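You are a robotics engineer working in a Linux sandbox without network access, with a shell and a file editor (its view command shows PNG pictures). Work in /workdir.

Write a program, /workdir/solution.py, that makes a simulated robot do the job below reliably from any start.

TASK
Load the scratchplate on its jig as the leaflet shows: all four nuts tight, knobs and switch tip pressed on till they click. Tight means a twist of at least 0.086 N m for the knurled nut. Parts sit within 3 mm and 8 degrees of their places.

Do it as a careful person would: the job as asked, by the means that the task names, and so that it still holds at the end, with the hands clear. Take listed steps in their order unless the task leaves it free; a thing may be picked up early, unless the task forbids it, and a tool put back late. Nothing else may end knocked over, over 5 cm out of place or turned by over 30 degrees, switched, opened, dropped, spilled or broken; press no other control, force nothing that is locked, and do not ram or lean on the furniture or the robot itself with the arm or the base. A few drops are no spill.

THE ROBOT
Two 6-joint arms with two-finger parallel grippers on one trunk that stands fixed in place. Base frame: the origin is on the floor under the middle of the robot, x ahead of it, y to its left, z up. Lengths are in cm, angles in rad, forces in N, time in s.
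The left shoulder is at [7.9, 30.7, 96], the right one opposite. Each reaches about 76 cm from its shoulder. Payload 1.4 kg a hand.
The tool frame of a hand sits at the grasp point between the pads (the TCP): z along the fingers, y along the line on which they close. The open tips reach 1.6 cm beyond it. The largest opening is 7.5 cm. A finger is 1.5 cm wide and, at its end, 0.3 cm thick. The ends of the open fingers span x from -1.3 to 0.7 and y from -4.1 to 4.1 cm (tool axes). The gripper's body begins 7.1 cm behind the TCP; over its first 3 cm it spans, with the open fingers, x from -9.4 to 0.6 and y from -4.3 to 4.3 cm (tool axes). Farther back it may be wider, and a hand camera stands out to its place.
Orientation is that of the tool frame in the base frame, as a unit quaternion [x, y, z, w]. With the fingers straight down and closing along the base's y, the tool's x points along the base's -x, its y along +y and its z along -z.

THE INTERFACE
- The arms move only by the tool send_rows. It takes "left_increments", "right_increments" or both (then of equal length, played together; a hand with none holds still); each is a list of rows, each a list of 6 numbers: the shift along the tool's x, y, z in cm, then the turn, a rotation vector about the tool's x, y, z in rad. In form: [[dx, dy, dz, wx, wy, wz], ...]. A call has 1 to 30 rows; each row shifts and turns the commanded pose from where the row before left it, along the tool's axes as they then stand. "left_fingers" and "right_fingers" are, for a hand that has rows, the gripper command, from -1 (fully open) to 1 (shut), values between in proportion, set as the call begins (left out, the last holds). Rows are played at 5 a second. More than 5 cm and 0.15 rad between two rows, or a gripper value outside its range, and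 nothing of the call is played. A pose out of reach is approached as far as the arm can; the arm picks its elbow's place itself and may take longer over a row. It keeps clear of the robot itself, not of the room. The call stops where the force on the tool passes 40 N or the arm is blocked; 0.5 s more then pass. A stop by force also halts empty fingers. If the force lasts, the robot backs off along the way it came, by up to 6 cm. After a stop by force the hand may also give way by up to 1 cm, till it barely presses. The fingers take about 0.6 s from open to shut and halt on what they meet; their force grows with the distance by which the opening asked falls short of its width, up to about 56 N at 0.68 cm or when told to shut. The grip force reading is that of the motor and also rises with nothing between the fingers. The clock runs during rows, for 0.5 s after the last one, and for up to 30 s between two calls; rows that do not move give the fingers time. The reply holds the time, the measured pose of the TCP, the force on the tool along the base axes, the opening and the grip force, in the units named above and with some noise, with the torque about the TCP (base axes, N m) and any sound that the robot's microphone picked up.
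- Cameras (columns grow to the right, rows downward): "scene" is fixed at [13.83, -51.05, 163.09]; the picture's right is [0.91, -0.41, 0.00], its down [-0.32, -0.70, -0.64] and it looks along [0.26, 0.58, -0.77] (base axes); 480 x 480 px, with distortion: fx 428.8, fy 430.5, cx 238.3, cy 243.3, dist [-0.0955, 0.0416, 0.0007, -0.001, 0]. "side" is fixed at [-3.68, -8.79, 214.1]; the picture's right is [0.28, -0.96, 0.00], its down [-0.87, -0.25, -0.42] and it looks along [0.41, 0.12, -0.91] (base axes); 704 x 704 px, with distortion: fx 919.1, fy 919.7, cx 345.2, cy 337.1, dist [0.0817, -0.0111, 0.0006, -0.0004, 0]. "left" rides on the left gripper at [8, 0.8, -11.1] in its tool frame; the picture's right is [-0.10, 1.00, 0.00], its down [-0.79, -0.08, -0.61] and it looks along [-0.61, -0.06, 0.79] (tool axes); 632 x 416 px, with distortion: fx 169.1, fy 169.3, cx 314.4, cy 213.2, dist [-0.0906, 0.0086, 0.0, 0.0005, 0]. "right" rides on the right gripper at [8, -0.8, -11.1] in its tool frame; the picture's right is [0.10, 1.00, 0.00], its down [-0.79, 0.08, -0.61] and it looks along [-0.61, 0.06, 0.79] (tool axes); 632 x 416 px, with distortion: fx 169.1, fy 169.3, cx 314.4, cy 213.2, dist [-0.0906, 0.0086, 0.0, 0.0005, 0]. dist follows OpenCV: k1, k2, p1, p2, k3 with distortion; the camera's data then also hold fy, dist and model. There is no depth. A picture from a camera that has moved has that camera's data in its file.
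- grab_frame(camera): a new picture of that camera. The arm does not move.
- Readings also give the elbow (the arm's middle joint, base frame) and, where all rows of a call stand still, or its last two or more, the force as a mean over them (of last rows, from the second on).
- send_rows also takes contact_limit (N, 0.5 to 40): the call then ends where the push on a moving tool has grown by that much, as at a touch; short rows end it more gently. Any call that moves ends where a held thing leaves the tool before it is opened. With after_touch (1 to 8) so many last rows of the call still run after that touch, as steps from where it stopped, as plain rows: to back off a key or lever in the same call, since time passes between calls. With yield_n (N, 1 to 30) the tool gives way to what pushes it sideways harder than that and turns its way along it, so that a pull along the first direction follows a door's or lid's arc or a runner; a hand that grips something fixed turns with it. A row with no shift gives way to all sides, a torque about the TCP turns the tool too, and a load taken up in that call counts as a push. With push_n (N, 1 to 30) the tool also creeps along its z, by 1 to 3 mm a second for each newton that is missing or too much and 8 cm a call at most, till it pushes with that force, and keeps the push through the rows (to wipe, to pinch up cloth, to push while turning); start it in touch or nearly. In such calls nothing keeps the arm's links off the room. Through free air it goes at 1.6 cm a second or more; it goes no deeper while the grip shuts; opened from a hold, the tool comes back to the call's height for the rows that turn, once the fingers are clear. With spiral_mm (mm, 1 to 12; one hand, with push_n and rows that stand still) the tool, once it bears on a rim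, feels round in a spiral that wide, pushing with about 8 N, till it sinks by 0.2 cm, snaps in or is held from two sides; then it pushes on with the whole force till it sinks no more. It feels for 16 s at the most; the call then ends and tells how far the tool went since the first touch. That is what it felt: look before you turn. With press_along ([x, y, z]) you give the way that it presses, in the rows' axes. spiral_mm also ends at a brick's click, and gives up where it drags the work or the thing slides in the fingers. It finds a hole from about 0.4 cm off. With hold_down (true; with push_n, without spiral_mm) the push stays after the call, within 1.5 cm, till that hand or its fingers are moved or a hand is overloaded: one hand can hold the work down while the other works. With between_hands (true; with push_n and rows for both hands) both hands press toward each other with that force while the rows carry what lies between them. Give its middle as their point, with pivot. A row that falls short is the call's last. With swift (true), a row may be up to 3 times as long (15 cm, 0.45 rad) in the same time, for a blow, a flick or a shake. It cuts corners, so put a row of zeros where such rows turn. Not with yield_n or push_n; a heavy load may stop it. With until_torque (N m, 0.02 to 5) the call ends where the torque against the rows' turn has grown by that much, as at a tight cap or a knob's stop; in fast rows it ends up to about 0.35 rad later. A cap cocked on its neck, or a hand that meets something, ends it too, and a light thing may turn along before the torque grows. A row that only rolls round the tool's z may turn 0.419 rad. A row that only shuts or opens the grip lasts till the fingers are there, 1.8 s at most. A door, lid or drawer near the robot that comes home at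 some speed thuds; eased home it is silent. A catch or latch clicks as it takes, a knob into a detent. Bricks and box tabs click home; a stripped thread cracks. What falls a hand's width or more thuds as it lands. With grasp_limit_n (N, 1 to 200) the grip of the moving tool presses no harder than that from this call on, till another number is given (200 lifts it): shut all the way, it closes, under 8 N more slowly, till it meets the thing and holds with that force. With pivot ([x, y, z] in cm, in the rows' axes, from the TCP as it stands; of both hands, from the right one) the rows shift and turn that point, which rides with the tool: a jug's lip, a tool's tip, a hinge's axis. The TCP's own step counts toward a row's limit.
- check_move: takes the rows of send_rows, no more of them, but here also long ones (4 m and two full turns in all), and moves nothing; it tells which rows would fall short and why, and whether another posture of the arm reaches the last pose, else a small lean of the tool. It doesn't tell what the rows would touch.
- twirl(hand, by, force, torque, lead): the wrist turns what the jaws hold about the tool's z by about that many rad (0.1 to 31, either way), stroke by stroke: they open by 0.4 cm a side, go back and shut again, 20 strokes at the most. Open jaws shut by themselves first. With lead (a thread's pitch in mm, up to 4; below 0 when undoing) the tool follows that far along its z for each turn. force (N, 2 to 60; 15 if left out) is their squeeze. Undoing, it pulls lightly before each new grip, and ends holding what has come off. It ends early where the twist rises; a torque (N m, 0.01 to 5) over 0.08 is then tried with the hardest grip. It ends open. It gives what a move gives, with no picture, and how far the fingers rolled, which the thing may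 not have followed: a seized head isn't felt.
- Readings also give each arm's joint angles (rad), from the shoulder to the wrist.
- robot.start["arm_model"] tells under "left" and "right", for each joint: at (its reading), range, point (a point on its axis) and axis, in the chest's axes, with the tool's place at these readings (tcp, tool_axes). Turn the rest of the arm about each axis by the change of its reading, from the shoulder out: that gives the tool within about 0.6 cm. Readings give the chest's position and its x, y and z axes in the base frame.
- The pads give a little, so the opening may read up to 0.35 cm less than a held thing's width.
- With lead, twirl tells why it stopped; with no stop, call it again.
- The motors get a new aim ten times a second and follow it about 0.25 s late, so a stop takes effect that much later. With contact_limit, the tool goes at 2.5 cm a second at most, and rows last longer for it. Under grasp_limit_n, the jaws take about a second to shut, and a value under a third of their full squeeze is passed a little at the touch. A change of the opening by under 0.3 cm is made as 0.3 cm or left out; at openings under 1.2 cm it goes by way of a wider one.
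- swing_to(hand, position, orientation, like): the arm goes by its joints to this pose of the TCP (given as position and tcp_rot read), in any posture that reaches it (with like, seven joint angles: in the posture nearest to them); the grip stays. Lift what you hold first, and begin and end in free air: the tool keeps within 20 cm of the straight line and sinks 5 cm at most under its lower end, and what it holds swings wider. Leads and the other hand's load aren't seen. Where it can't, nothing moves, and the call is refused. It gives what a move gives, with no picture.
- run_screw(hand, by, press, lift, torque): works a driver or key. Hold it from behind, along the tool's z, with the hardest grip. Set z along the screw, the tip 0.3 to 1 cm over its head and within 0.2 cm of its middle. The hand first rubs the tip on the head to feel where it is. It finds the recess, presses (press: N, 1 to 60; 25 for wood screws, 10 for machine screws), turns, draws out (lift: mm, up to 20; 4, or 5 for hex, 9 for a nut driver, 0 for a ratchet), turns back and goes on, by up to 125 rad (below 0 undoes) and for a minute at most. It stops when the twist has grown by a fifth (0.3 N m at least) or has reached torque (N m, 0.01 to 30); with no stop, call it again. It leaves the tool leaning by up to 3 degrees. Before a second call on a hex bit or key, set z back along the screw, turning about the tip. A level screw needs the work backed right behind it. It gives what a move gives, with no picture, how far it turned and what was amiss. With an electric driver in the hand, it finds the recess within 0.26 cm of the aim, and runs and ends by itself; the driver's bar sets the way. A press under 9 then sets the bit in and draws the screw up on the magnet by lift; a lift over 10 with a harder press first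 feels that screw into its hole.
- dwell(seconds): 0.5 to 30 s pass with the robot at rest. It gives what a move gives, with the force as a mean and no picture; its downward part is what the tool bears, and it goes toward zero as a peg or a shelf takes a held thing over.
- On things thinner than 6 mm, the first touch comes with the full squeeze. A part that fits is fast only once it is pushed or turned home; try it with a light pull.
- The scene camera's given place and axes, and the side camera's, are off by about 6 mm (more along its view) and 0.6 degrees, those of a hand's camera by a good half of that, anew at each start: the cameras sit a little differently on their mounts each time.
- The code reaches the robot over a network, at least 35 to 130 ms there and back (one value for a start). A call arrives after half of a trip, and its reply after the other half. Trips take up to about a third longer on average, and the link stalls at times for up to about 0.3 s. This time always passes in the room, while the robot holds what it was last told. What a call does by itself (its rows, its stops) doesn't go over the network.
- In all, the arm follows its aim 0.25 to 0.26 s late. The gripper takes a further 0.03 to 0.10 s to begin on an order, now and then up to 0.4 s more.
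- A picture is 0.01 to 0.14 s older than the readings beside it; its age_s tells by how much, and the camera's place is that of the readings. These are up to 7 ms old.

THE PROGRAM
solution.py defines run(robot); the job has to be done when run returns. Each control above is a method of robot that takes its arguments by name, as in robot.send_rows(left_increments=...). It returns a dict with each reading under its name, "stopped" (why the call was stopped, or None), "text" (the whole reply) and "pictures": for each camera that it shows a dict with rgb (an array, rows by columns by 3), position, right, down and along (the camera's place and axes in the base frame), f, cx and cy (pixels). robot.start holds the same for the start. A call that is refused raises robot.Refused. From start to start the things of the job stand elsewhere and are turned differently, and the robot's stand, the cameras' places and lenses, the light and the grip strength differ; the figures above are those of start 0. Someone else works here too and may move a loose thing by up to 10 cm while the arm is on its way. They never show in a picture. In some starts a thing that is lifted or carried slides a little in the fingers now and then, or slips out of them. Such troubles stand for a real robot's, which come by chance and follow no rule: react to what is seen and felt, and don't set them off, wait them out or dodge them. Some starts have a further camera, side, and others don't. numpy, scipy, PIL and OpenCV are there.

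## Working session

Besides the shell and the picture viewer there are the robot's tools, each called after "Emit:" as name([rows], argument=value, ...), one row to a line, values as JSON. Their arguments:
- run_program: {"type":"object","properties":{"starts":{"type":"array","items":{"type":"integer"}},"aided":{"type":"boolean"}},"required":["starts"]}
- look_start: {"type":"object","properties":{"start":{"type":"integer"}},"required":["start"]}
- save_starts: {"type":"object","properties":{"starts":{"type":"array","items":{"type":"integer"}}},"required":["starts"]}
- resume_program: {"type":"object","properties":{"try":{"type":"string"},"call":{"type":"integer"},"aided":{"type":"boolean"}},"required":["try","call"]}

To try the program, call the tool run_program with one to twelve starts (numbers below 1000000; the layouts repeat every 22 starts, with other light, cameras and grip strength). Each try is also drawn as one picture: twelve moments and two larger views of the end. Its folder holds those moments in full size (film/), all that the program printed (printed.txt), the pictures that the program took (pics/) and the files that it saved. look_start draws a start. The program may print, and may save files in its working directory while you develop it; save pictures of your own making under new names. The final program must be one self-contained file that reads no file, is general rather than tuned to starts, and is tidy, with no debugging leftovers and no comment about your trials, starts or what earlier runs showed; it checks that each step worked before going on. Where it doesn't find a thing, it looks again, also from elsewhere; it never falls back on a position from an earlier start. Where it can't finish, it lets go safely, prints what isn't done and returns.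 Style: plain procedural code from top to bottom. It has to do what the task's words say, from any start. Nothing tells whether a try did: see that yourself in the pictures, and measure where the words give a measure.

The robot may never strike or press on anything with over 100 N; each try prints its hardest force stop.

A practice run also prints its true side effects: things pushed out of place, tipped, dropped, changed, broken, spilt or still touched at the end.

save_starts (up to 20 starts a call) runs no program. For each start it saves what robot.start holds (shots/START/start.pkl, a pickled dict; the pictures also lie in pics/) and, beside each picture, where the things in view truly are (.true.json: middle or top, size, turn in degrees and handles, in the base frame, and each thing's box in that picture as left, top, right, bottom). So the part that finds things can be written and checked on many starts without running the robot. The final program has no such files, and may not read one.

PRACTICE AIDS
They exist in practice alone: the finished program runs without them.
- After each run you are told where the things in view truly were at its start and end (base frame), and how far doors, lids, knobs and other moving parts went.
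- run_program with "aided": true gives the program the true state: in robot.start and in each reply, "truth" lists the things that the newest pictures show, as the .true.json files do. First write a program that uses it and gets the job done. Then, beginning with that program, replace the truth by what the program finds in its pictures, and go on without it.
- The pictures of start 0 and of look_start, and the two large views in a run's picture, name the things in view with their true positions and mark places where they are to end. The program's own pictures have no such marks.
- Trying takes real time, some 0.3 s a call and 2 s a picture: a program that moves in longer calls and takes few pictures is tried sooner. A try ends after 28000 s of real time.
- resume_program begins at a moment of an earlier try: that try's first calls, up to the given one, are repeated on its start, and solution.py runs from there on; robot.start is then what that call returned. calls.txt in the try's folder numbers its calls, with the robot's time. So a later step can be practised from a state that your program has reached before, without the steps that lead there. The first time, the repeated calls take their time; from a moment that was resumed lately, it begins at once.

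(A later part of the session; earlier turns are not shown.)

```bash
cd /workdir && wc -c src/* && cat src/a_core.py src/b_see.py
```

```text
 14988 src/a_core.py
 16961 src/b_see.py
 32593 src/c_parts.py
 25709 src/d_plan.py
 21560 src/e_hands.py
  9699 src/f_job.py
  7527 src/g_fasten.py
  1555 src/h_run.py
130592 total
"""Load a scratchplate on its jig with two soft arms and their hand cameras.

Lengths are in cm. Poses are 4 x 4 matrices. The bench frame has its origin on
the bench top under the middle of the jig, x toward the pickup slots, y to the
left, z up. Each arm calibrates itself against the jig from its own pictures.
"""
import cv2
import numpy as np
from scipy.spatial import ConvexHull
from scipy.spatial.transform import Rotation

rad = np.radians
SIDE = {"left": 1, "right": -1}
BENCH_HEIGHT = 74.0
JIG_TOP = 2.6
FULL_OPENING = 7.5
TIP_CORNER = np.array([0.6, 0.0, 1.6])
FOREARM = np.hypot(24.5, 6.0)
FOREARM_ANGLE = np.arctan2(6.0, 24.5)

state = {}


class Trouble(Exception):
    """A step did not work out."""


class Dropped(Trouble):
    """The held part has left the fingers."""


class Blocked(Trouble):
    """The arm could not go where it was to go."""


def note(*words):
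    print(*words)


# ---------------------------------------------------------------- geometry

def turn(axis, angle):
    """Pose that turns about one axis; angle may be an array."""
    angle = np.asarray(angle, float)
    pose = np.zeros(angle.shape + (4, 4))
    i, j = (axis + 1) % 3, (axis + 2) % 3
    pose[..., 3, 3] = pose[..., axis, axis] = 1
    pose[..., i, i] = pose[..., j, j] = np.cos(angle)
    pose[..., j, i] = np.sin(angle)
    pose[..., i, j] = -np.sin(angle)
    return pose


def shift(x, y=None, z=0.0):
    """Pose that shifts by three numbers, by a vector or by an array of vectors."""
    way = np.asarray(x, float) if y is None else np.stack(np.broadcast_arrays(x, y, z), -1)
    pose = np.zeros(way.shape[:-1] + (4, 4)) + np.eye(4)
    pose[..., :3, 3] = way
    return pose


def flat(x, y, yaw, z=0.0):
    return shift(x, y, z) @ turn(2, yaw)


def to_pose(six):
    pose = shift(six[:3])
    pose[:3, :3] = cv2.Rodrigues(np.array(six[3:6], float))[0]
    return pose


def to_six(pose):
    return np.concatenate([pose[..., :3, 3], Rotation.from_matrix(pose[..., :3, :3]).as_rotvec()], -1)


def inv(pose):
    return np.linalg.inv(pose)


def apply(pose, points):
    """Points moved by a pose, or one point moved by an array of poses."""
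    if pose.ndim > 2:
        return pose[..., :3, :3] @ np.asarray(points, float) + pose[..., :3, 3]
    return np.asarray(points, float) @ pose[:3, :3].T + pose[:3, 3]


def wrap(angle, period=2 * np.pi):
    return (angle + period / 2) % period - period / 2


def yaw_of(pose):
    return np.arctan2(pose[..., 1, 0], pose[..., 0, 0])


def norm(vector):
    return float(np.linalg.norm(vector))


def jacobian(function, x, step=1e-5):
    value = function(x)
    return value, np.stack([(function(x + step * e) - value) / step for e in np.eye(len(x))], -1)


DOWN = turn(1, np.pi).round()


def hand_pose(corner, heading, lean, bank=0.0):
    """Tool pose with the fingers' lower corner at a point, leaning out along a heading."""
    return shift(corner) @ turn(2, heading) @ turn(1, -lean) @ turn(0, bank) @ DOWN @ shift(-TIP_CORNER)


def hand_angles(pose):
    heading, pitch, bank = Rotation.from_matrix((pose @ DOWN)[:3, :3]).as_euler("ZYX")
    return np.array([heading, -pitch, bank])


def corner_of(pose):
    return apply(pose, TIP_CORNER)


# -------------------------------------------------------------- kinematics

LINKS = [(shift(0, 0, 0), 2, 0.0), (shift(2, 0, 0), 1, 0.0), (shift(0, 0, 26.4), 1, -np.pi / 2),
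         (shift(24.5, 0, 6), 1, -np.pi / 2), (shift(0, 0, -7.4), 0, 0.0), (shift(0, 0, 0), 2, 0.0)]
WRIST = np.array([-4.4, 0, -16.63])
FLANGE = shift(WRIST) @ DOWN
CAMERA_MOUNT = {"left": to_pose([8.054, 0.787, -11.067, -0.4963, -0.5480, 1.6015]),
                "right": to_pose([8.035, -0.799, -11.053, -0.5338, -0.4840, 1.4154])}

# Arm errors: base (6), joint offsets (6), sag of the pitch joints (3), tool (6).
ERROR_SPREAD = np.array([1.5, 1.5, 1.0, 0.006, 0.006, 0.02, 0.015, 0.015, 0.015, 0.035, 0.035, 0.035,
                         0.01, 0.01, 0.01, 0.1, 0.1, 0.1, 0.005, 0.005, 0.005])


def forward(hand, joints):
    pose = shift(6, 30 * SIDE[hand], 96)
    for i, (link, axis, zero) in enumerate(LINKS):
        pose = pose @ link @ turn(axis, joints[..., i] + zero)
    return pose @ FLANGE


def inverse(hand, pose):
    """Joint angles for read poses, and by how much the arm is too short for them."""
    x, y, z = np.moveaxis(apply(pose, WRIST) - [6, 30 * SIDE[hand], 96], -1, 0)
    azimuth = np.arctan2(y, x)
    local = turn(2, -azimuth) @ pose
    swing = np.arcsin(np.clip(local[..., 1, 2], -1, 1))
    pitch = np.arctan2(local[..., 0, 2], -local[..., 2, 2])
    roll = yaw_of(turn(0, -swing) @ turn(1, pitch) @ local @ DOWN)
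    out, up = np.hypot(x, y) - 2 - 7.4 * np.sin(pitch), z + 7.4 * np.cos(pitch)
    span = np.hypot(out, up)
    bend = np.arccos(np.clip((span ** 2 - 26.4 ** 2 - FOREARM ** 2) / (2 * 26.4 * FOREARM), -1, 1))
    shoulder = np.pi / 2 - np.arctan2(up, out) - np.arctan2(FOREARM * np.sin(bend), 26.4 + FOREARM * np.cos(bend))
    elbow = bend + FOREARM_ANGLE
    return np.stack([azimuth, shoulder, elbow, np.pi - shoulder - elbow - pitch, swing, roll], -1), span - 26.4 - FOREARM


def correction(hand, joints, errors):
    """What lies between the read tool pose and the true one, in the tool frame."""
    pitches = np.cumsum(joints[..., 1:4], -1)
    hand_load = np.sin(pitches[..., 2])
    forearm_load = np.sin(pitches[..., 1] - FOREARM_ANGLE) + 0.35 * hand_load
    bent = joints + errors[6:12]
    bent[..., 1:4] += errors[12:15] * np.stack(
        [np.sin(pitches[..., 0]) + 0.6 * forearm_load, forearm_load, hand_load], -1)
    return inv(forward(hand, joints)) @ forward(hand, bent) @ to_pose(errors[15:21])


def true_pose(hand, read):
    """Bench pose of the tool for a read pose."""
    arm = state[hand]
    base = inv(state["bench"] @ to_pose(arm["errors"][:6]))
    return base @ read @ correction(hand, inverse(hand, read)[0], arm["errors"]) @ arm["drift"]


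def read_pose(hand, pose):
    """The pose that the arm has to read for the tool to be at a bench pose."""
    arm = state[hand]
    wanted = read = state["bench"] @ to_pose(arm["errors"][:6]) @ pose @ inv(arm["drift"])
    for _ in range(3):
        read = wanted @ inv(correction(hand, inverse(hand, read)[0], arm["errors"]))
    return read


def slack(hand, read):
    """Room left to the nearest limit of the arm, in rad; below zero is out of reach."""
    joints, short = inverse(hand, read)
    _, shoulder, elbow, pitch, swing, roll = np.moveaxis(joints, -1, 0)
    return np.min([elbow - 0.52 - 0.05 * np.maximum(short, 0), 2.85 - elbow, shoulder + 0.7, 1.50 - abs(pitch),
                   1.45 - abs(swing), 2.03 - abs(roll)], 0)


def reach(hand, pose):
    return slack(hand, read_pose(hand, pose))


def calibrate(hand):
    """Fit the arm's errors to all camera poses that were measured against the jig."""
    arm = state[hand]
    sights = arm["sights"][:12] + arm["sights"][12:][-60:]
    reads, cameras, weights = (np.array(column) for column in zip(*sights))
    joints = np.array([inverse(hand, read)[0] for read in reads])
    seen = inv(cameras)

    def misses(errors):
        tool = inv(state["bench"] @ to_pose(errors[:6])) @ reads @ correction(hand, joints, errors)
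        return np.einsum("nij,nj->ni", weights, to_six(seen @ tool @ arm["mount"]))

    for _ in range(3):
        miss, slope = jacobian(misses, arm["errors"])
        trust = 1 / np.sqrt(1 + (miss ** 2).sum(1) / 20) if len(sights) > 3 else np.ones(len(sights))
        rows = (slope * trust[:, None, None]).reshape(-1, len(ERROR_SPREAD))
        arm["errors"] = arm["errors"] - np.linalg.solve(
            rows.T @ rows + np.diag(ERROR_SPREAD ** -2),
            rows.T @ (miss * trust[:, None]).ravel() + arm["errors"] / ERROR_SPREAD ** 2)


# ------------------------------------------------------------------ motion

SHAKE = np.array([0.004, 0.004, -0.007, 0.008, 0.009, 0.009])
LEAD_LIMIT = np.array([2.0, 2.0, 2.0, 0.08, 0.08, 0.08])
STIFFNESS = np.array([32000, 32000, 32000, 4000, 4000, 4000])  # of the joints, in N cm per rad


def reading(hand, name):
    return state["reply"][hand + "_" + name]


def measured(hand):
    pose = shift(reading(hand, "position"))
    pose[:3, :3] = Rotation.from_quat(reading(hand, "tcp_rot")).as_matrix()
    return pose


def where(hand):
    """Bench pose of the tool, by the readings."""
    return true_pose(hand, measured(hand))


def play(hand, reads, opening=None, **options):
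    """Send the tool through a list of read poses; False if it was stopped."""
    arm = state[hand]
    if opening is not None:
        options[hand + "_fingers"] = float(np.clip(1 - 2 * opening / FULL_OPENING, -1, 1))
    for first in range(0, len(reads), 30):
        rows = []
        for read in reads[first:first + 30]:
            row = to_six(inv(arm["command"]) @ read)
            rows.append([*row[:3].round(2).tolist(), *row[3:].round(4).tolist()])  # as the robot rounds them
            arm["command"] = arm["command"] @ to_pose(rows[-1])
        state["reply"] = state["robot"].send_rows(**{hand + "_increments": rows}, **options)
        state["heard"] += [line for line in state["reply"]["text"].split("\n") if "heard" in line]
        if state["reply"]["stopped"] or "out of reach" in state["reply"]["text"]:
            arm.update(command=measured(hand), aim=where(hand), lead=np.zeros(6), doubt=2.0)
            if arm["held"] and "left the tool" in state["reply"]["text"]:
                raise Dropped(hand)
            return False
    return True


def between(start, end, step):
    """Tool poses from one to another, the fingertips going straight."""
    a, b = corner_of(start), corner_of(end)
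    angles, change = hand_angles(start), wrap(hand_angles(end) - hand_angles(start))
    count = int(np.ceil(max(norm(b - a) / step, norm(change) / 0.12, 1)))
    shares = np.arange(1, count + 1)[:, None] / count
    return list(hand_pose(a + (b - a) * shares, *(angles + change * shares).T))


def fine_steps(hand, start, reads):
    """The same path with no row longer than the robot allows, and slower where the arm is nearly stretched."""
    path = []
    for read in reads:
        six, elbows = to_six(inv(start) @ read), inverse(hand, np.array([start, read]))[0][:, 2]
        bending = abs(elbows[1] - elbows[0]) / np.interp(elbows.min(), (0.6, 1.3), (0.03, 0.15))
        count = int(np.ceil(max(norm(six[:3]) / 4.5, norm(six[3:]) / 0.145, bending, 1)))
        path += [start @ to_pose(six * k / count) for k in range(1, count)] + [read]
        start = read
    return path


def shaken(hand, read, count=6, size=0.8):
    """A dying shake of all joints, which frees them from their friction."""
    joints = inverse(hand, read)[0]
    rest = inv(forward(hand, joints)) @ read
    return [forward(hand, joints + SHAKE * share * (-1) ** k) @ rest
            for k, share in enumerate(np.linspace(size, 0.15, count))] + [read]


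def commands(hand, poses):
    """What the arm has to be told for the tool to come to rest at bench poses."""
    arm = state[hand]
    reads = read_pose(hand, np.array(poses))
    if slack(hand, reads).min() < min(-0.12, slack(hand, arm["command"]) - 0.05):
        raise Blocked("a pose is out of reach")
    return shift(arm["lead"][:3]) @ reads @ to_pose([0, 0, 0, *arm["lead"][3:]])


def move(hand, *poses, step=3.0, wait=0, shake=0, rest=0, **options):
    """Move through bench poses. step is the way per row; wait, shake and rest are rows before and after."""
    arm = state[hand]
    path, last = [], arm["aim"]
    for pose in poses:
        path += between(last, pose, step)
        last = pose
    reads = fine_steps(hand, arm["command"], commands(hand, path))
    way = norm(corner_of(last) - corner_of(arm["aim"])) + 10 * norm(wrap(hand_angles(last) - hand_angles(arm["aim"])))
    if shake:
        reads += shaken(hand, reads[-1], shake)
    arm.update(aim=last, hurried=not shake and rest < 3 and way > 1, doubt=arm["doubt"] + 0.03 + (way / 8) ** 2)
    return play(hand, [arm["command"]] * wait + reads + reads[-1:] * rest, **options)


def give(hand, read):
    """How the joints give way to one newton from below at the fingertips, and by how much these then rise."""
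    levers = jacobian(lambda joints: corner_of(forward(hand, joints))[2], inverse(hand, read)[0])[1]
    return levers / STIFFNESS, levers @ (levers / STIFFNESS)


def glide(hand, poses, depths=0.0, shake=0.8):
    """Go through bench poses, one a row, with the joints kept loose.

    With a depth the tool is sent that far beyond the pose, in the way that makes the soft arm press straight down."""
    arm = state[hand]
    reads = commands(hand, poses)
    joints, (bending, rise) = inverse(hand, reads)[0], give(hand, reads[-1])
    reads = reads @ inv(forward(hand, joints)) @ forward(hand, joints - np.outer(depths, bending) / rise)
    loose = [shaken(hand, read, 1, shake * (-1) ** k)[0] for k, read in enumerate(reads)]
    arm["aim"], arm["hurried"] = poses[-1], False
    return play(hand, fine_steps(hand, arm["command"], loose + shaken(hand, reads[-1], 3, 0.7 * shake)))


def lag(hand):
    """By how much the tool falls short of its aim: a shift in base axes and a turn in its own."""
    wanted, got = read_pose(hand, state[hand]["aim"]), measured(hand)
    return np.concatenate([wanted[:3, 3] - got[:3, 3], to_six(inv(got) @ wanted)[3:]])


def learn(hand, most=1.0):
    """Add the lag of a tool in free air to the lead of its commands. Each move ends with some scatter, so average."""
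    arm = state[hand]
    gain = min(most, arm["doubt"] / (arm["doubt"] + 1))
    arm["lead"] = np.clip(arm["lead"] + gain * lag(hand), -LEAD_LIMIT, LEAD_LIMIT)
    arm["doubt"] = gain


def settle(hand, *poses, within=0.1, tries=3, **options):
    """Move through poses in free air, and try the last one again till the readings agree with it."""
    for _ in range(tries):
        if not move(hand, *poses, shake=4, **options):
            return False
        miss = lag(hand)
        learn(hand)
        if norm(miss[:3] * [1, 1, 0.6]) < within and norm(miss[3:]) < within / 6:
            break
        poses, options = poses[-1:], {}
    return True


def fingers(hand, opening, force=200.0, rows=3):
    """Set the opening; at zero the fingers shut with the given force. Returns the opening read."""
    play(hand, [state[hand]["command"]] * rows, opening, grasp_limit_n=float(force))
    return reading(hand, "gripper_width")


def begin(robot):
    state.clear()
    state.update(robot=robot, reply=robot.start, heard=[], bench=shift(0, 0, BENCH_HEIGHT), parts=[], wall=np.inf,
                 ground=0.0)
    for hand in SIDE:
        state[hand] = dict(errors=np.zeros(len(ERROR_SPREAD)), drift=np.eye(4), command=measured(hand), lead=np.zeros(6),
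                           doubt=9.0, mount=CAMERA_MOUNT[hand], sights=[], finger_edges=[], hurried=False, held=None,
< truncated lines 383-436 >
... sample(image, spots[:, None] + steps[None, :, None] * normals[:, None])
    fall, steps = profile[:, :-2] - profile[:, 2:], steps[1:-1]
    best = np.clip(np.argmax(fall * np.exp(-0.3 * (steps / span) ** 2), 1), 1, len(steps) - 2)
    before, peak, after = (fall[np.arange(len(best)), best + k] for k in (-1, 0, 1))
    offset = steps[best] + 0.5 * np.clip(0.5 * (before - after) / np.minimum(before - 2 * peak + after, -1e-6), -1, 1)
    return spots + offset[:, None] * normals, np.where(abs(offset) < span, peak, 0)


def edge_normals(view, pose, points, along, outward):
    """Pixels of edge points and the picture's normals there, pointing the outward way."""
    spots = project(view, apply(pose, points))
    tangent = project(view, apply(pose, points + 0.01 * along)) - spots
    normals = tangent[:, ::-1] * [1, -1] / (np.linalg.norm(tangent, axis=1, keepdims=True) + 1e-12)
    side = ((project(view, apply(pose, points + 0.01 * outward)) - spots) * normals).sum(1)
    return spots, normals * np.sign(side)[:, None]


# ------------------------------------------------------------- own fingers

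FINGER_EDGES = [((-0.49, 0.0, 1.57), (-1.88, 0.0, -0.03), 8, (0, -1, 0)),
                ((-1.88, 0.0, -0.03), (-5.13, 0.24, -3.59), 6, (0, -1, 0)),
                ((0.64, 0.28, 1.6), (0.64, 0.76, -1.16), 8, (0, 1, 0)),
                ((0.64, 0.76, -1.16), (0.66, 2.28, -4.84), 16, (0, 1, 0)),
                ((0.6, 0.0, 1.58), (-0.49, 0.0, 1.57), 2, (0, -1, 0)),
                ((0.6, 0.1, 1.59), (0.63, 0.18, 1.59), 1, (0, 0, 1))]
FINGER_BLOCKS = [[(0.62, 0, 1.6), (0.62, 0.28, 1.6), (-0.5, 0, 1.6), (0.64, 0.76, -1.16), (0.64, 0, -1.16),
                  (-2.9, 0.07, -1.16)],
                 [(0.64, 0.76, -1.16), (0.64, 0, -1.16), (-2.9, 0.07, -1.16), (0.66, 2.3, -4.84),
                  (0.66, 2.6, -6.7), (-7.5, 0.3, -6.0), (-7.5, 2.6, -7.0)]]
BODY_BLOCKS = [[(x, y, z) for x, z in ((0.7, -6.6), (-9.4, -7), (0.9, -10.4)) for y in (-4.9, 4.9)],
               [(x, y, z) for x in (-7.5, -1.0) for y in (-3.0, 3.0) for z in (-10, -15)]]


def on_finger(points, side, opening):
    return np.asarray(points, float) * [1, side, 1] + [0, side * opening / 2, 0]


def fit_mount(hand, view, opening):
    """Refine where the camera sits on the hand from the outline of the empty fingers."""
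    arm = state[hand]
    points, along, outward = [], [], []
    for side in (1, -1):
        for start, end, count, way in FINGER_EDGES:
            start, end = on_finger([start, end], side, opening)
            for share in (np.arange(count) + 0.8) / (count + 0.6):
                points.append(start + share * (end - start))
                along.append(end - start)
                outward.append(np.multiply(way, [1, side, 1]))
    points, along, outward = np.array(points), np.array(along), np.array(outward)
    grey = view["soft"].mean(2)
    spread = np.array([0.25, 0.25, 0.35, 0.004, 0.004, 0.004])
    offset = to_six(inv(CAMERA_MOUNT[hand]) @ arm["mount"])
    for span in (3, 2) if len(arm["finger_edges"]) > 2 else (10, 7, 5, 3, 2):
        spots, normals = edge_normals(view, inv(arm["mount"]), points, along, outward)
        found, steep = find_edges(-grey, spots, normals, span)
        good = (steep > 5) & (sample(grey, found - 1.6 * normals) < 80)
        edges = arm["finger_edges"] + [(points[good], found[good], normals[good])]
        known, seen, ways = (np.vstack(column) for column in zip(*edges))

        def misses(six):
            spots = project(view, apply(inv(CAMERA_MOUNT[hand] @ to_pose(six)), known))
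            return ((spots - seen) * ways).sum(1) - EDGE_BLEED

        for _ in range(3):
            miss, slope = jacobian(misses, offset)
            weight = 4 / (1 + (miss / max(0.3, span / 5)) ** 2) / np.sqrt(len(edges))
            offset = offset - np.linalg.solve(slope.T @ (weight[:, None] * slope) + np.diag(spread ** -2),
                                              slope.T @ (weight * miss) + offset / spread ** 2)
        arm["mount"] = CAMERA_MOUNT[hand] @ to_pose(offset)
    arm["finger_edges"] = edges


def hand_mask(hand, view, opening):
    """Pixels that the hand itself covers."""
    mask = np.zeros(view["rgb"].shape[:2], np.uint8)
    blocks = [on_finger(block, side, opening) for block in FINGER_BLOCKS for side in (1, -1)] + BODY_BLOCKS
    for block in blocks:
        spots = project(view, apply(inv(state[hand]["mount"]), block))
        cv2.fillConvexPoly(mask, cv2.convexHull(np.round(spots * 16).astype(np.int32)), 1, shift=4)
    return cv2.dilate(mask, np.ones((3, 3), np.uint8))


# ----------------------------------------------------------------- the jig

SLOTS = [(2.5, 7.6), (2.5, 2.0), (2.5, -3.6)]
STUDS = [(-4.8, 4.8), (-4.8, 0.0), (-4.8, -4.8), (-3.6, -9.5)]


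def oblong(length, width, radius=0.0, middle=(0, 0), count=5):
    """Outline of a rectangle with round corners, anticlockwise."""
    outline = []
    for k, (sx, sy) in enumerate(((1, 1), (-1, 1), (-1, -1), (1, -1))):
        for angle in (k + np.linspace(0, 1, count if radius else 1)) * np.pi / 2:
            point = (sx * (length / 2 - radius) + radius * np.cos(angle), sy * (width / 2 - radius) + radius * np.sin(angle))
            if not outline or min(norm(np.subtract(point, outline[i])) for i in (0, -1)) > 1e-6:
                outline.append(point)
    return np.array(outline) + middle


def disc(diameter, middle=(0, 0), count=24):
    angles = np.arange(count) * 2 * np.pi / count
    return np.c_[np.cos(angles), np.sin(angles)] * diameter / 2 + middle


def pot_pocket(middle):
    angles = np.linspace(-1.78, 1.78, 15)
    return np.vstack([np.c_[np.cos(angles), np.sin(angles)] * 1.235, [(-1.945, 0.845), (-1.945, -0.845)]]) + middle


JIG_OUTLINE = oblong(18.0, 26.6, 0.86)
POCKETS = ([oblong(8.44, 2.49, 1.245, slot, 7) for slot in SLOTS]
           + [oblong(1.7, 1.9, 0, STUDS[0]), pot_pocket(STUDS[1]), pot_pocket(STUDS[2]), oblong(2.48, 1.99, 0, STUDS[3])])


def edge_points(outline, height, spacing, sign=1):
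    """Points, tangents and outward normals along an anticlockwise outline."""
    rows = []
    for start, end in zip(outline, np.roll(outline, -1, 0)):
        length = norm(end - start)
        dx, dy = (end - start) / length
        count = max(1, int(round(length / spacing)))
        for share in (np.arange(count) + 0.75) / (count + 0.5):
            rows.append([[*(start + share * (end - start)), height], [dx, dy, 0], [sign * dy, -sign * dx, 0]])
    return np.array(rows)


JIG_EDGES = np.vstack([edge_points(JIG_OUTLINE, JIG_TOP, 0.55)]
                      + [edge_points(pocket, JIG_TOP, 0.45, -1) for pocket in POCKETS])


def track_jig(view, pose, spans, spread, edges=JIG_EDGES):
    """Camera pose from the jig's edges: the pose, its information matrix, the edges that agree and that show."""
    points, along, outward = edges.transpose(1, 0, 2)
    red, warmth = view["soft"][..., 0].copy(), view["soft"][..., 0] - view["soft"][..., 2]
    hidden = cv2.dilate(view["hidden"], np.ones((5, 5), np.uint8))
    offset = np.zeros(6)
    for span in spans:
        into = inv(pose @ to_pose(offset))
        spots, normals = edge_normals(view, into, points, along, outward)
        found, steep = find_edges(red, spots, normals, span)
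        inside = sample(red, found - 2 * normals)
        usable = (apply(into, points)[:, 2] > 1) & in_frame(view, spots) & (sample(hidden, spots, cv2.INTER_NEAREST) == 0)
        good = usable & (steep > 6) & (sample(warmth, found - 2 * normals) > 0.27 * inside)
        if good.sum() < 25:
            return pose, np.zeros((6, 6)), 0, int(usable.sum())

        def misses(six):
            spots = project(view, apply(inv(pose @ to_pose(six)), points[good]))
            return ((spots - found[good]) * normals[good]).sum(1) + EDGE_BLEED

        for _ in range(3):
            miss, slope = jacobian(misses, offset)
            weight = 4 / (1 + (miss / max(0.3, span / 6)) ** 2)
            information = slope.T @ (weight[:, None] * slope)
            offset = offset - np.linalg.solve(information + np.diag(spread ** -2),
                                              slope.T @ (weight * miss) + offset / spread ** 2)
    return pose @ to_pose(offset), information, int((abs(miss) < 0.7).sum()), int(usable.sum())


def catch_jig(view, pose, edges=JIG_EDGES):
    """Like track_jig, but from a camera pose that may be several degrees off."""
    points, _, outward = edges.transpose(1, 0, 2)
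    soft = cv2.GaussianBlur(view["soft"], (0, 0), 1.4)
    woodiness = np.clip(soft[..., 0] - soft[..., 2], 0, None) * soft[..., 0]
    sides = np.stack([apply(inv(pose), points + k * outward) for k in (-0.5, 0.5)])
    scores = []
    for a in np.linspace(-0.16, 0.16, 19):
        for b in np.linspace(-0.16, 0.16, 19):
            for c in (-0.08, 0.0, 0.08):
                values = sample(woodiness, project(view, apply(to_pose([0, 0, 0, a, b, c]), sides)), cv2.INTER_LINEAR)
                scores.append(((values[0] - values[1]).sum(), (a, b, c)))
    spread = np.array([3, 3, 3, 0.2, 0.2, 0.2])
    fits = [track_jig(view, pose @ inv(to_pose([0, 0, 0, *angles])), (12, 8, 6, 4, 3, 2, 2), spread, edges)
            for _, angles in sorted(scores, reverse=True)[:4]]
    return max(fits, key=lambda fit: fit[2])


def look(hand, steady=True):
    """A picture of a hand's camera, with its bench pose and that of the tool. steady: the hand touches nothing."""
    arm = state[hand]
    if arm["hurried"]:
        state["reply"], arm["hurried"] = state["robot"].dwell(seconds=0.5), False
    view = make_view(state["robot"].grab_frame(camera=hand)["pictures"][hand])
    view["hand"], view["opening"] = hand, reading(hand, "gripper_width")
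    if arm["held"] is None and view["opening"] > 4.5 and len(arm["finger_edges"]) < 10:
        fit_mount(hand, view, view["opening"])
    view["mount"], view["hidden"] = arm["mount"], hand_mask(hand, view, view["opening"])
    view["read"] = view["given"] @ inv(CAMERA_MOUNT[hand])
    view["read"][:3, 3] = reading(hand, "position")
    arm["drift"] = np.eye(4)
    view["pose"] = true_pose(hand, view["read"]) @ arm["mount"]
    locate(view, steady)
    return view


def locate(view, steady):
    """Correct a view's pose by the jig, where that shows, and teach the arm from it."""
    hand, arm = view["hand"], state[view["hand"]]
    carry(hand, view["pose"] @ inv(arm["mount"]))
    shown = np.ones(len(JIG_EDGES), bool)
    for planes in solids(state["parts"]):
        shown &= ~behind(JIG_EDGES[:, 0], view["pose"][:3, 3], planes, -0.15)
    if len(arm["sights"]) < 3:
        pose, information, agreeing, usable = catch_jig(view, view["pose"], JIG_EDGES[shown])
    else:
        spread = np.array([0.1, 0.1, 0.08, 0.004, 0.004, 0.004]) * max(1, 20 / len(arm["sights"]))
        pose, information, agreeing, usable = track_jig(view, view["pose"], (5, 3, 2, 2), spread, JIG_EDGES[shown])
    view["fixed"], view["agree"] = agreeing > max(40 if arm["sights"] else 90, 0.65 * usable), (agreeing, usable)
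    if view["fixed"]:
        view["pose"] = pose
        if steady:
            cover = inv(information + np.eye(6)) + np.diag(np.array([0.05, 0.05, 0.05, 0.0015, 0.0015, 0.0015]) ** 2)
            arm["sights"].append((view["read"], pose, np.linalg.cholesky(inv(cover)).T))
            calibrate(hand)
        arm["drift"] = inv(true_pose(hand, view["read"])) @ pose @ inv(arm["mount"])
    view["tool"] = view["pose"] @ inv(arm["mount"])
    carry(hand, view["tool"])


def from_above(view, height, xs, ys):
    """The picture laid out on a level plane, rows along x, and where it is valid."""
    grid = np.stack([*np.meshgrid(xs, ys, indexing="ij"), np.full((len(xs), len(ys)), height)], -1)
    points = apply(inv(view["pose"]), grid)
    spots = project(view, points)
    valid = (points[..., 2] > 1) & in_frame(view, spots, 1) & (sample(view["hidden"], spots, cv2.INTER_NEAREST) == 0)
    return sample(view["soft"], spots, cv2.INTER_LINEAR), valid


def jig_guesses(view):
    """Scored places (x, y, yaw) where the view shows something like the jig."""
    cell = 0.5
    xs, ys = np.arange(5, 105, cell), np.arange(-70, 90, cell)
    image, valid = from_above(view, JIG_TOP, xs, ys)
    wood = ((image[..., 0] > 1.45 * image[..., 2]) & (image[..., 0] > 1.03 * image[..., 1])
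            & (image[..., 1] > 0.68 * image[..., 0]) & (image[..., 0] > 100))
    evidence = np.where(valid, np.where(wood, 1.0, -1.0), 0).astype(np.float32)
    guesses = []
    for yaw in np.arange(-np.pi, np.pi, rad(6)):
        stencil = np.zeros((81, 81), np.float32)
        for outlines, value in (([oblong(22, 30.6, 2)], -1.2), ([JIG_OUTLINE], 1), (POCKETS, -3)):
            for outline in outlines:
                spots = outline @ turn(2, yaw)[:2, :2].T / cell + 40
                cv2.fillConvexPoly(stencil, np.round(spots[:, ::-1] * 16).astype(np.int32), value, shift=4)
        scores = cv2.filter2D(evidence, -1, stencil - 0.15 * (stencil > 0), borderType=cv2.BORDER_CONSTANT)
        i, j = np.unravel_index(np.argmax(scores), scores.shape)
        guesses.append((float(scores[i, j]), xs[i], ys[j], yaw))
    return sorted(guesses, reverse=True)[:2]


def set_bench(pose):
    aims = {hand: read_pose(hand, state[hand]["aim"]) for hand in SIDE}
    state["bench"] = pose
    for hand in SIDE:
        state[hand]["aim"] = true_pose(hand, aims[hand])


def find_jig():
    """Set the bench frame: guess from all cameras, confirm with the left hand's."""
    robot, level = state["robot"], shift(0, 0, BENCH_HEIGHT)
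    fixed = [name for name in robot.start["pictures"] if name not in SIDE]
    for corner, heading in (((40, 26, 19), 0.0), ((34, 20, 20), -0.35), ((32, 28, 20), 0.45), ((46, 18, 20), -0.2)):
        set_bench(level)
        move("left", hand_pose(corner, heading, 0.35), rest=3)
        views = [make_view(robot.grab_frame(camera=name)["pictures"][name]) for name in fixed]
        view = make_view(robot.grab_frame(camera="left")["pictures"]["left"])
        fit_mount("left", view, reading("left", "gripper_width"))
        view["hidden"] = hand_mask("left", view, reading("left", "gripper_width"))
        for _, x, y, yaw in sorted(sum((jig_guesses(one) for one in views + [view]), []), reverse=True):
            bench = level @ flat(x, y, yaw)
            pose, _, agreeing, usable = catch_jig(view, inv(bench) @ view["given"])
            if agreeing > max(150, 0.55 * usable):
                for one in views:
                    seen, _, count, _ = track_jig(one, inv(bench) @ one["given"], (4, 3, 2, 2),
                                                  np.array([1, 1, 1, 0.03, 0.03, 0.05]))
                    if count > 200:
                        found = one["given"] @ inv(seen)
                        bench = level @ flat(found[0, 3], found[1, 3], yaw_of(found))
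                set_bench(bench)
                return
    raise Trouble("the jig was not found")
```

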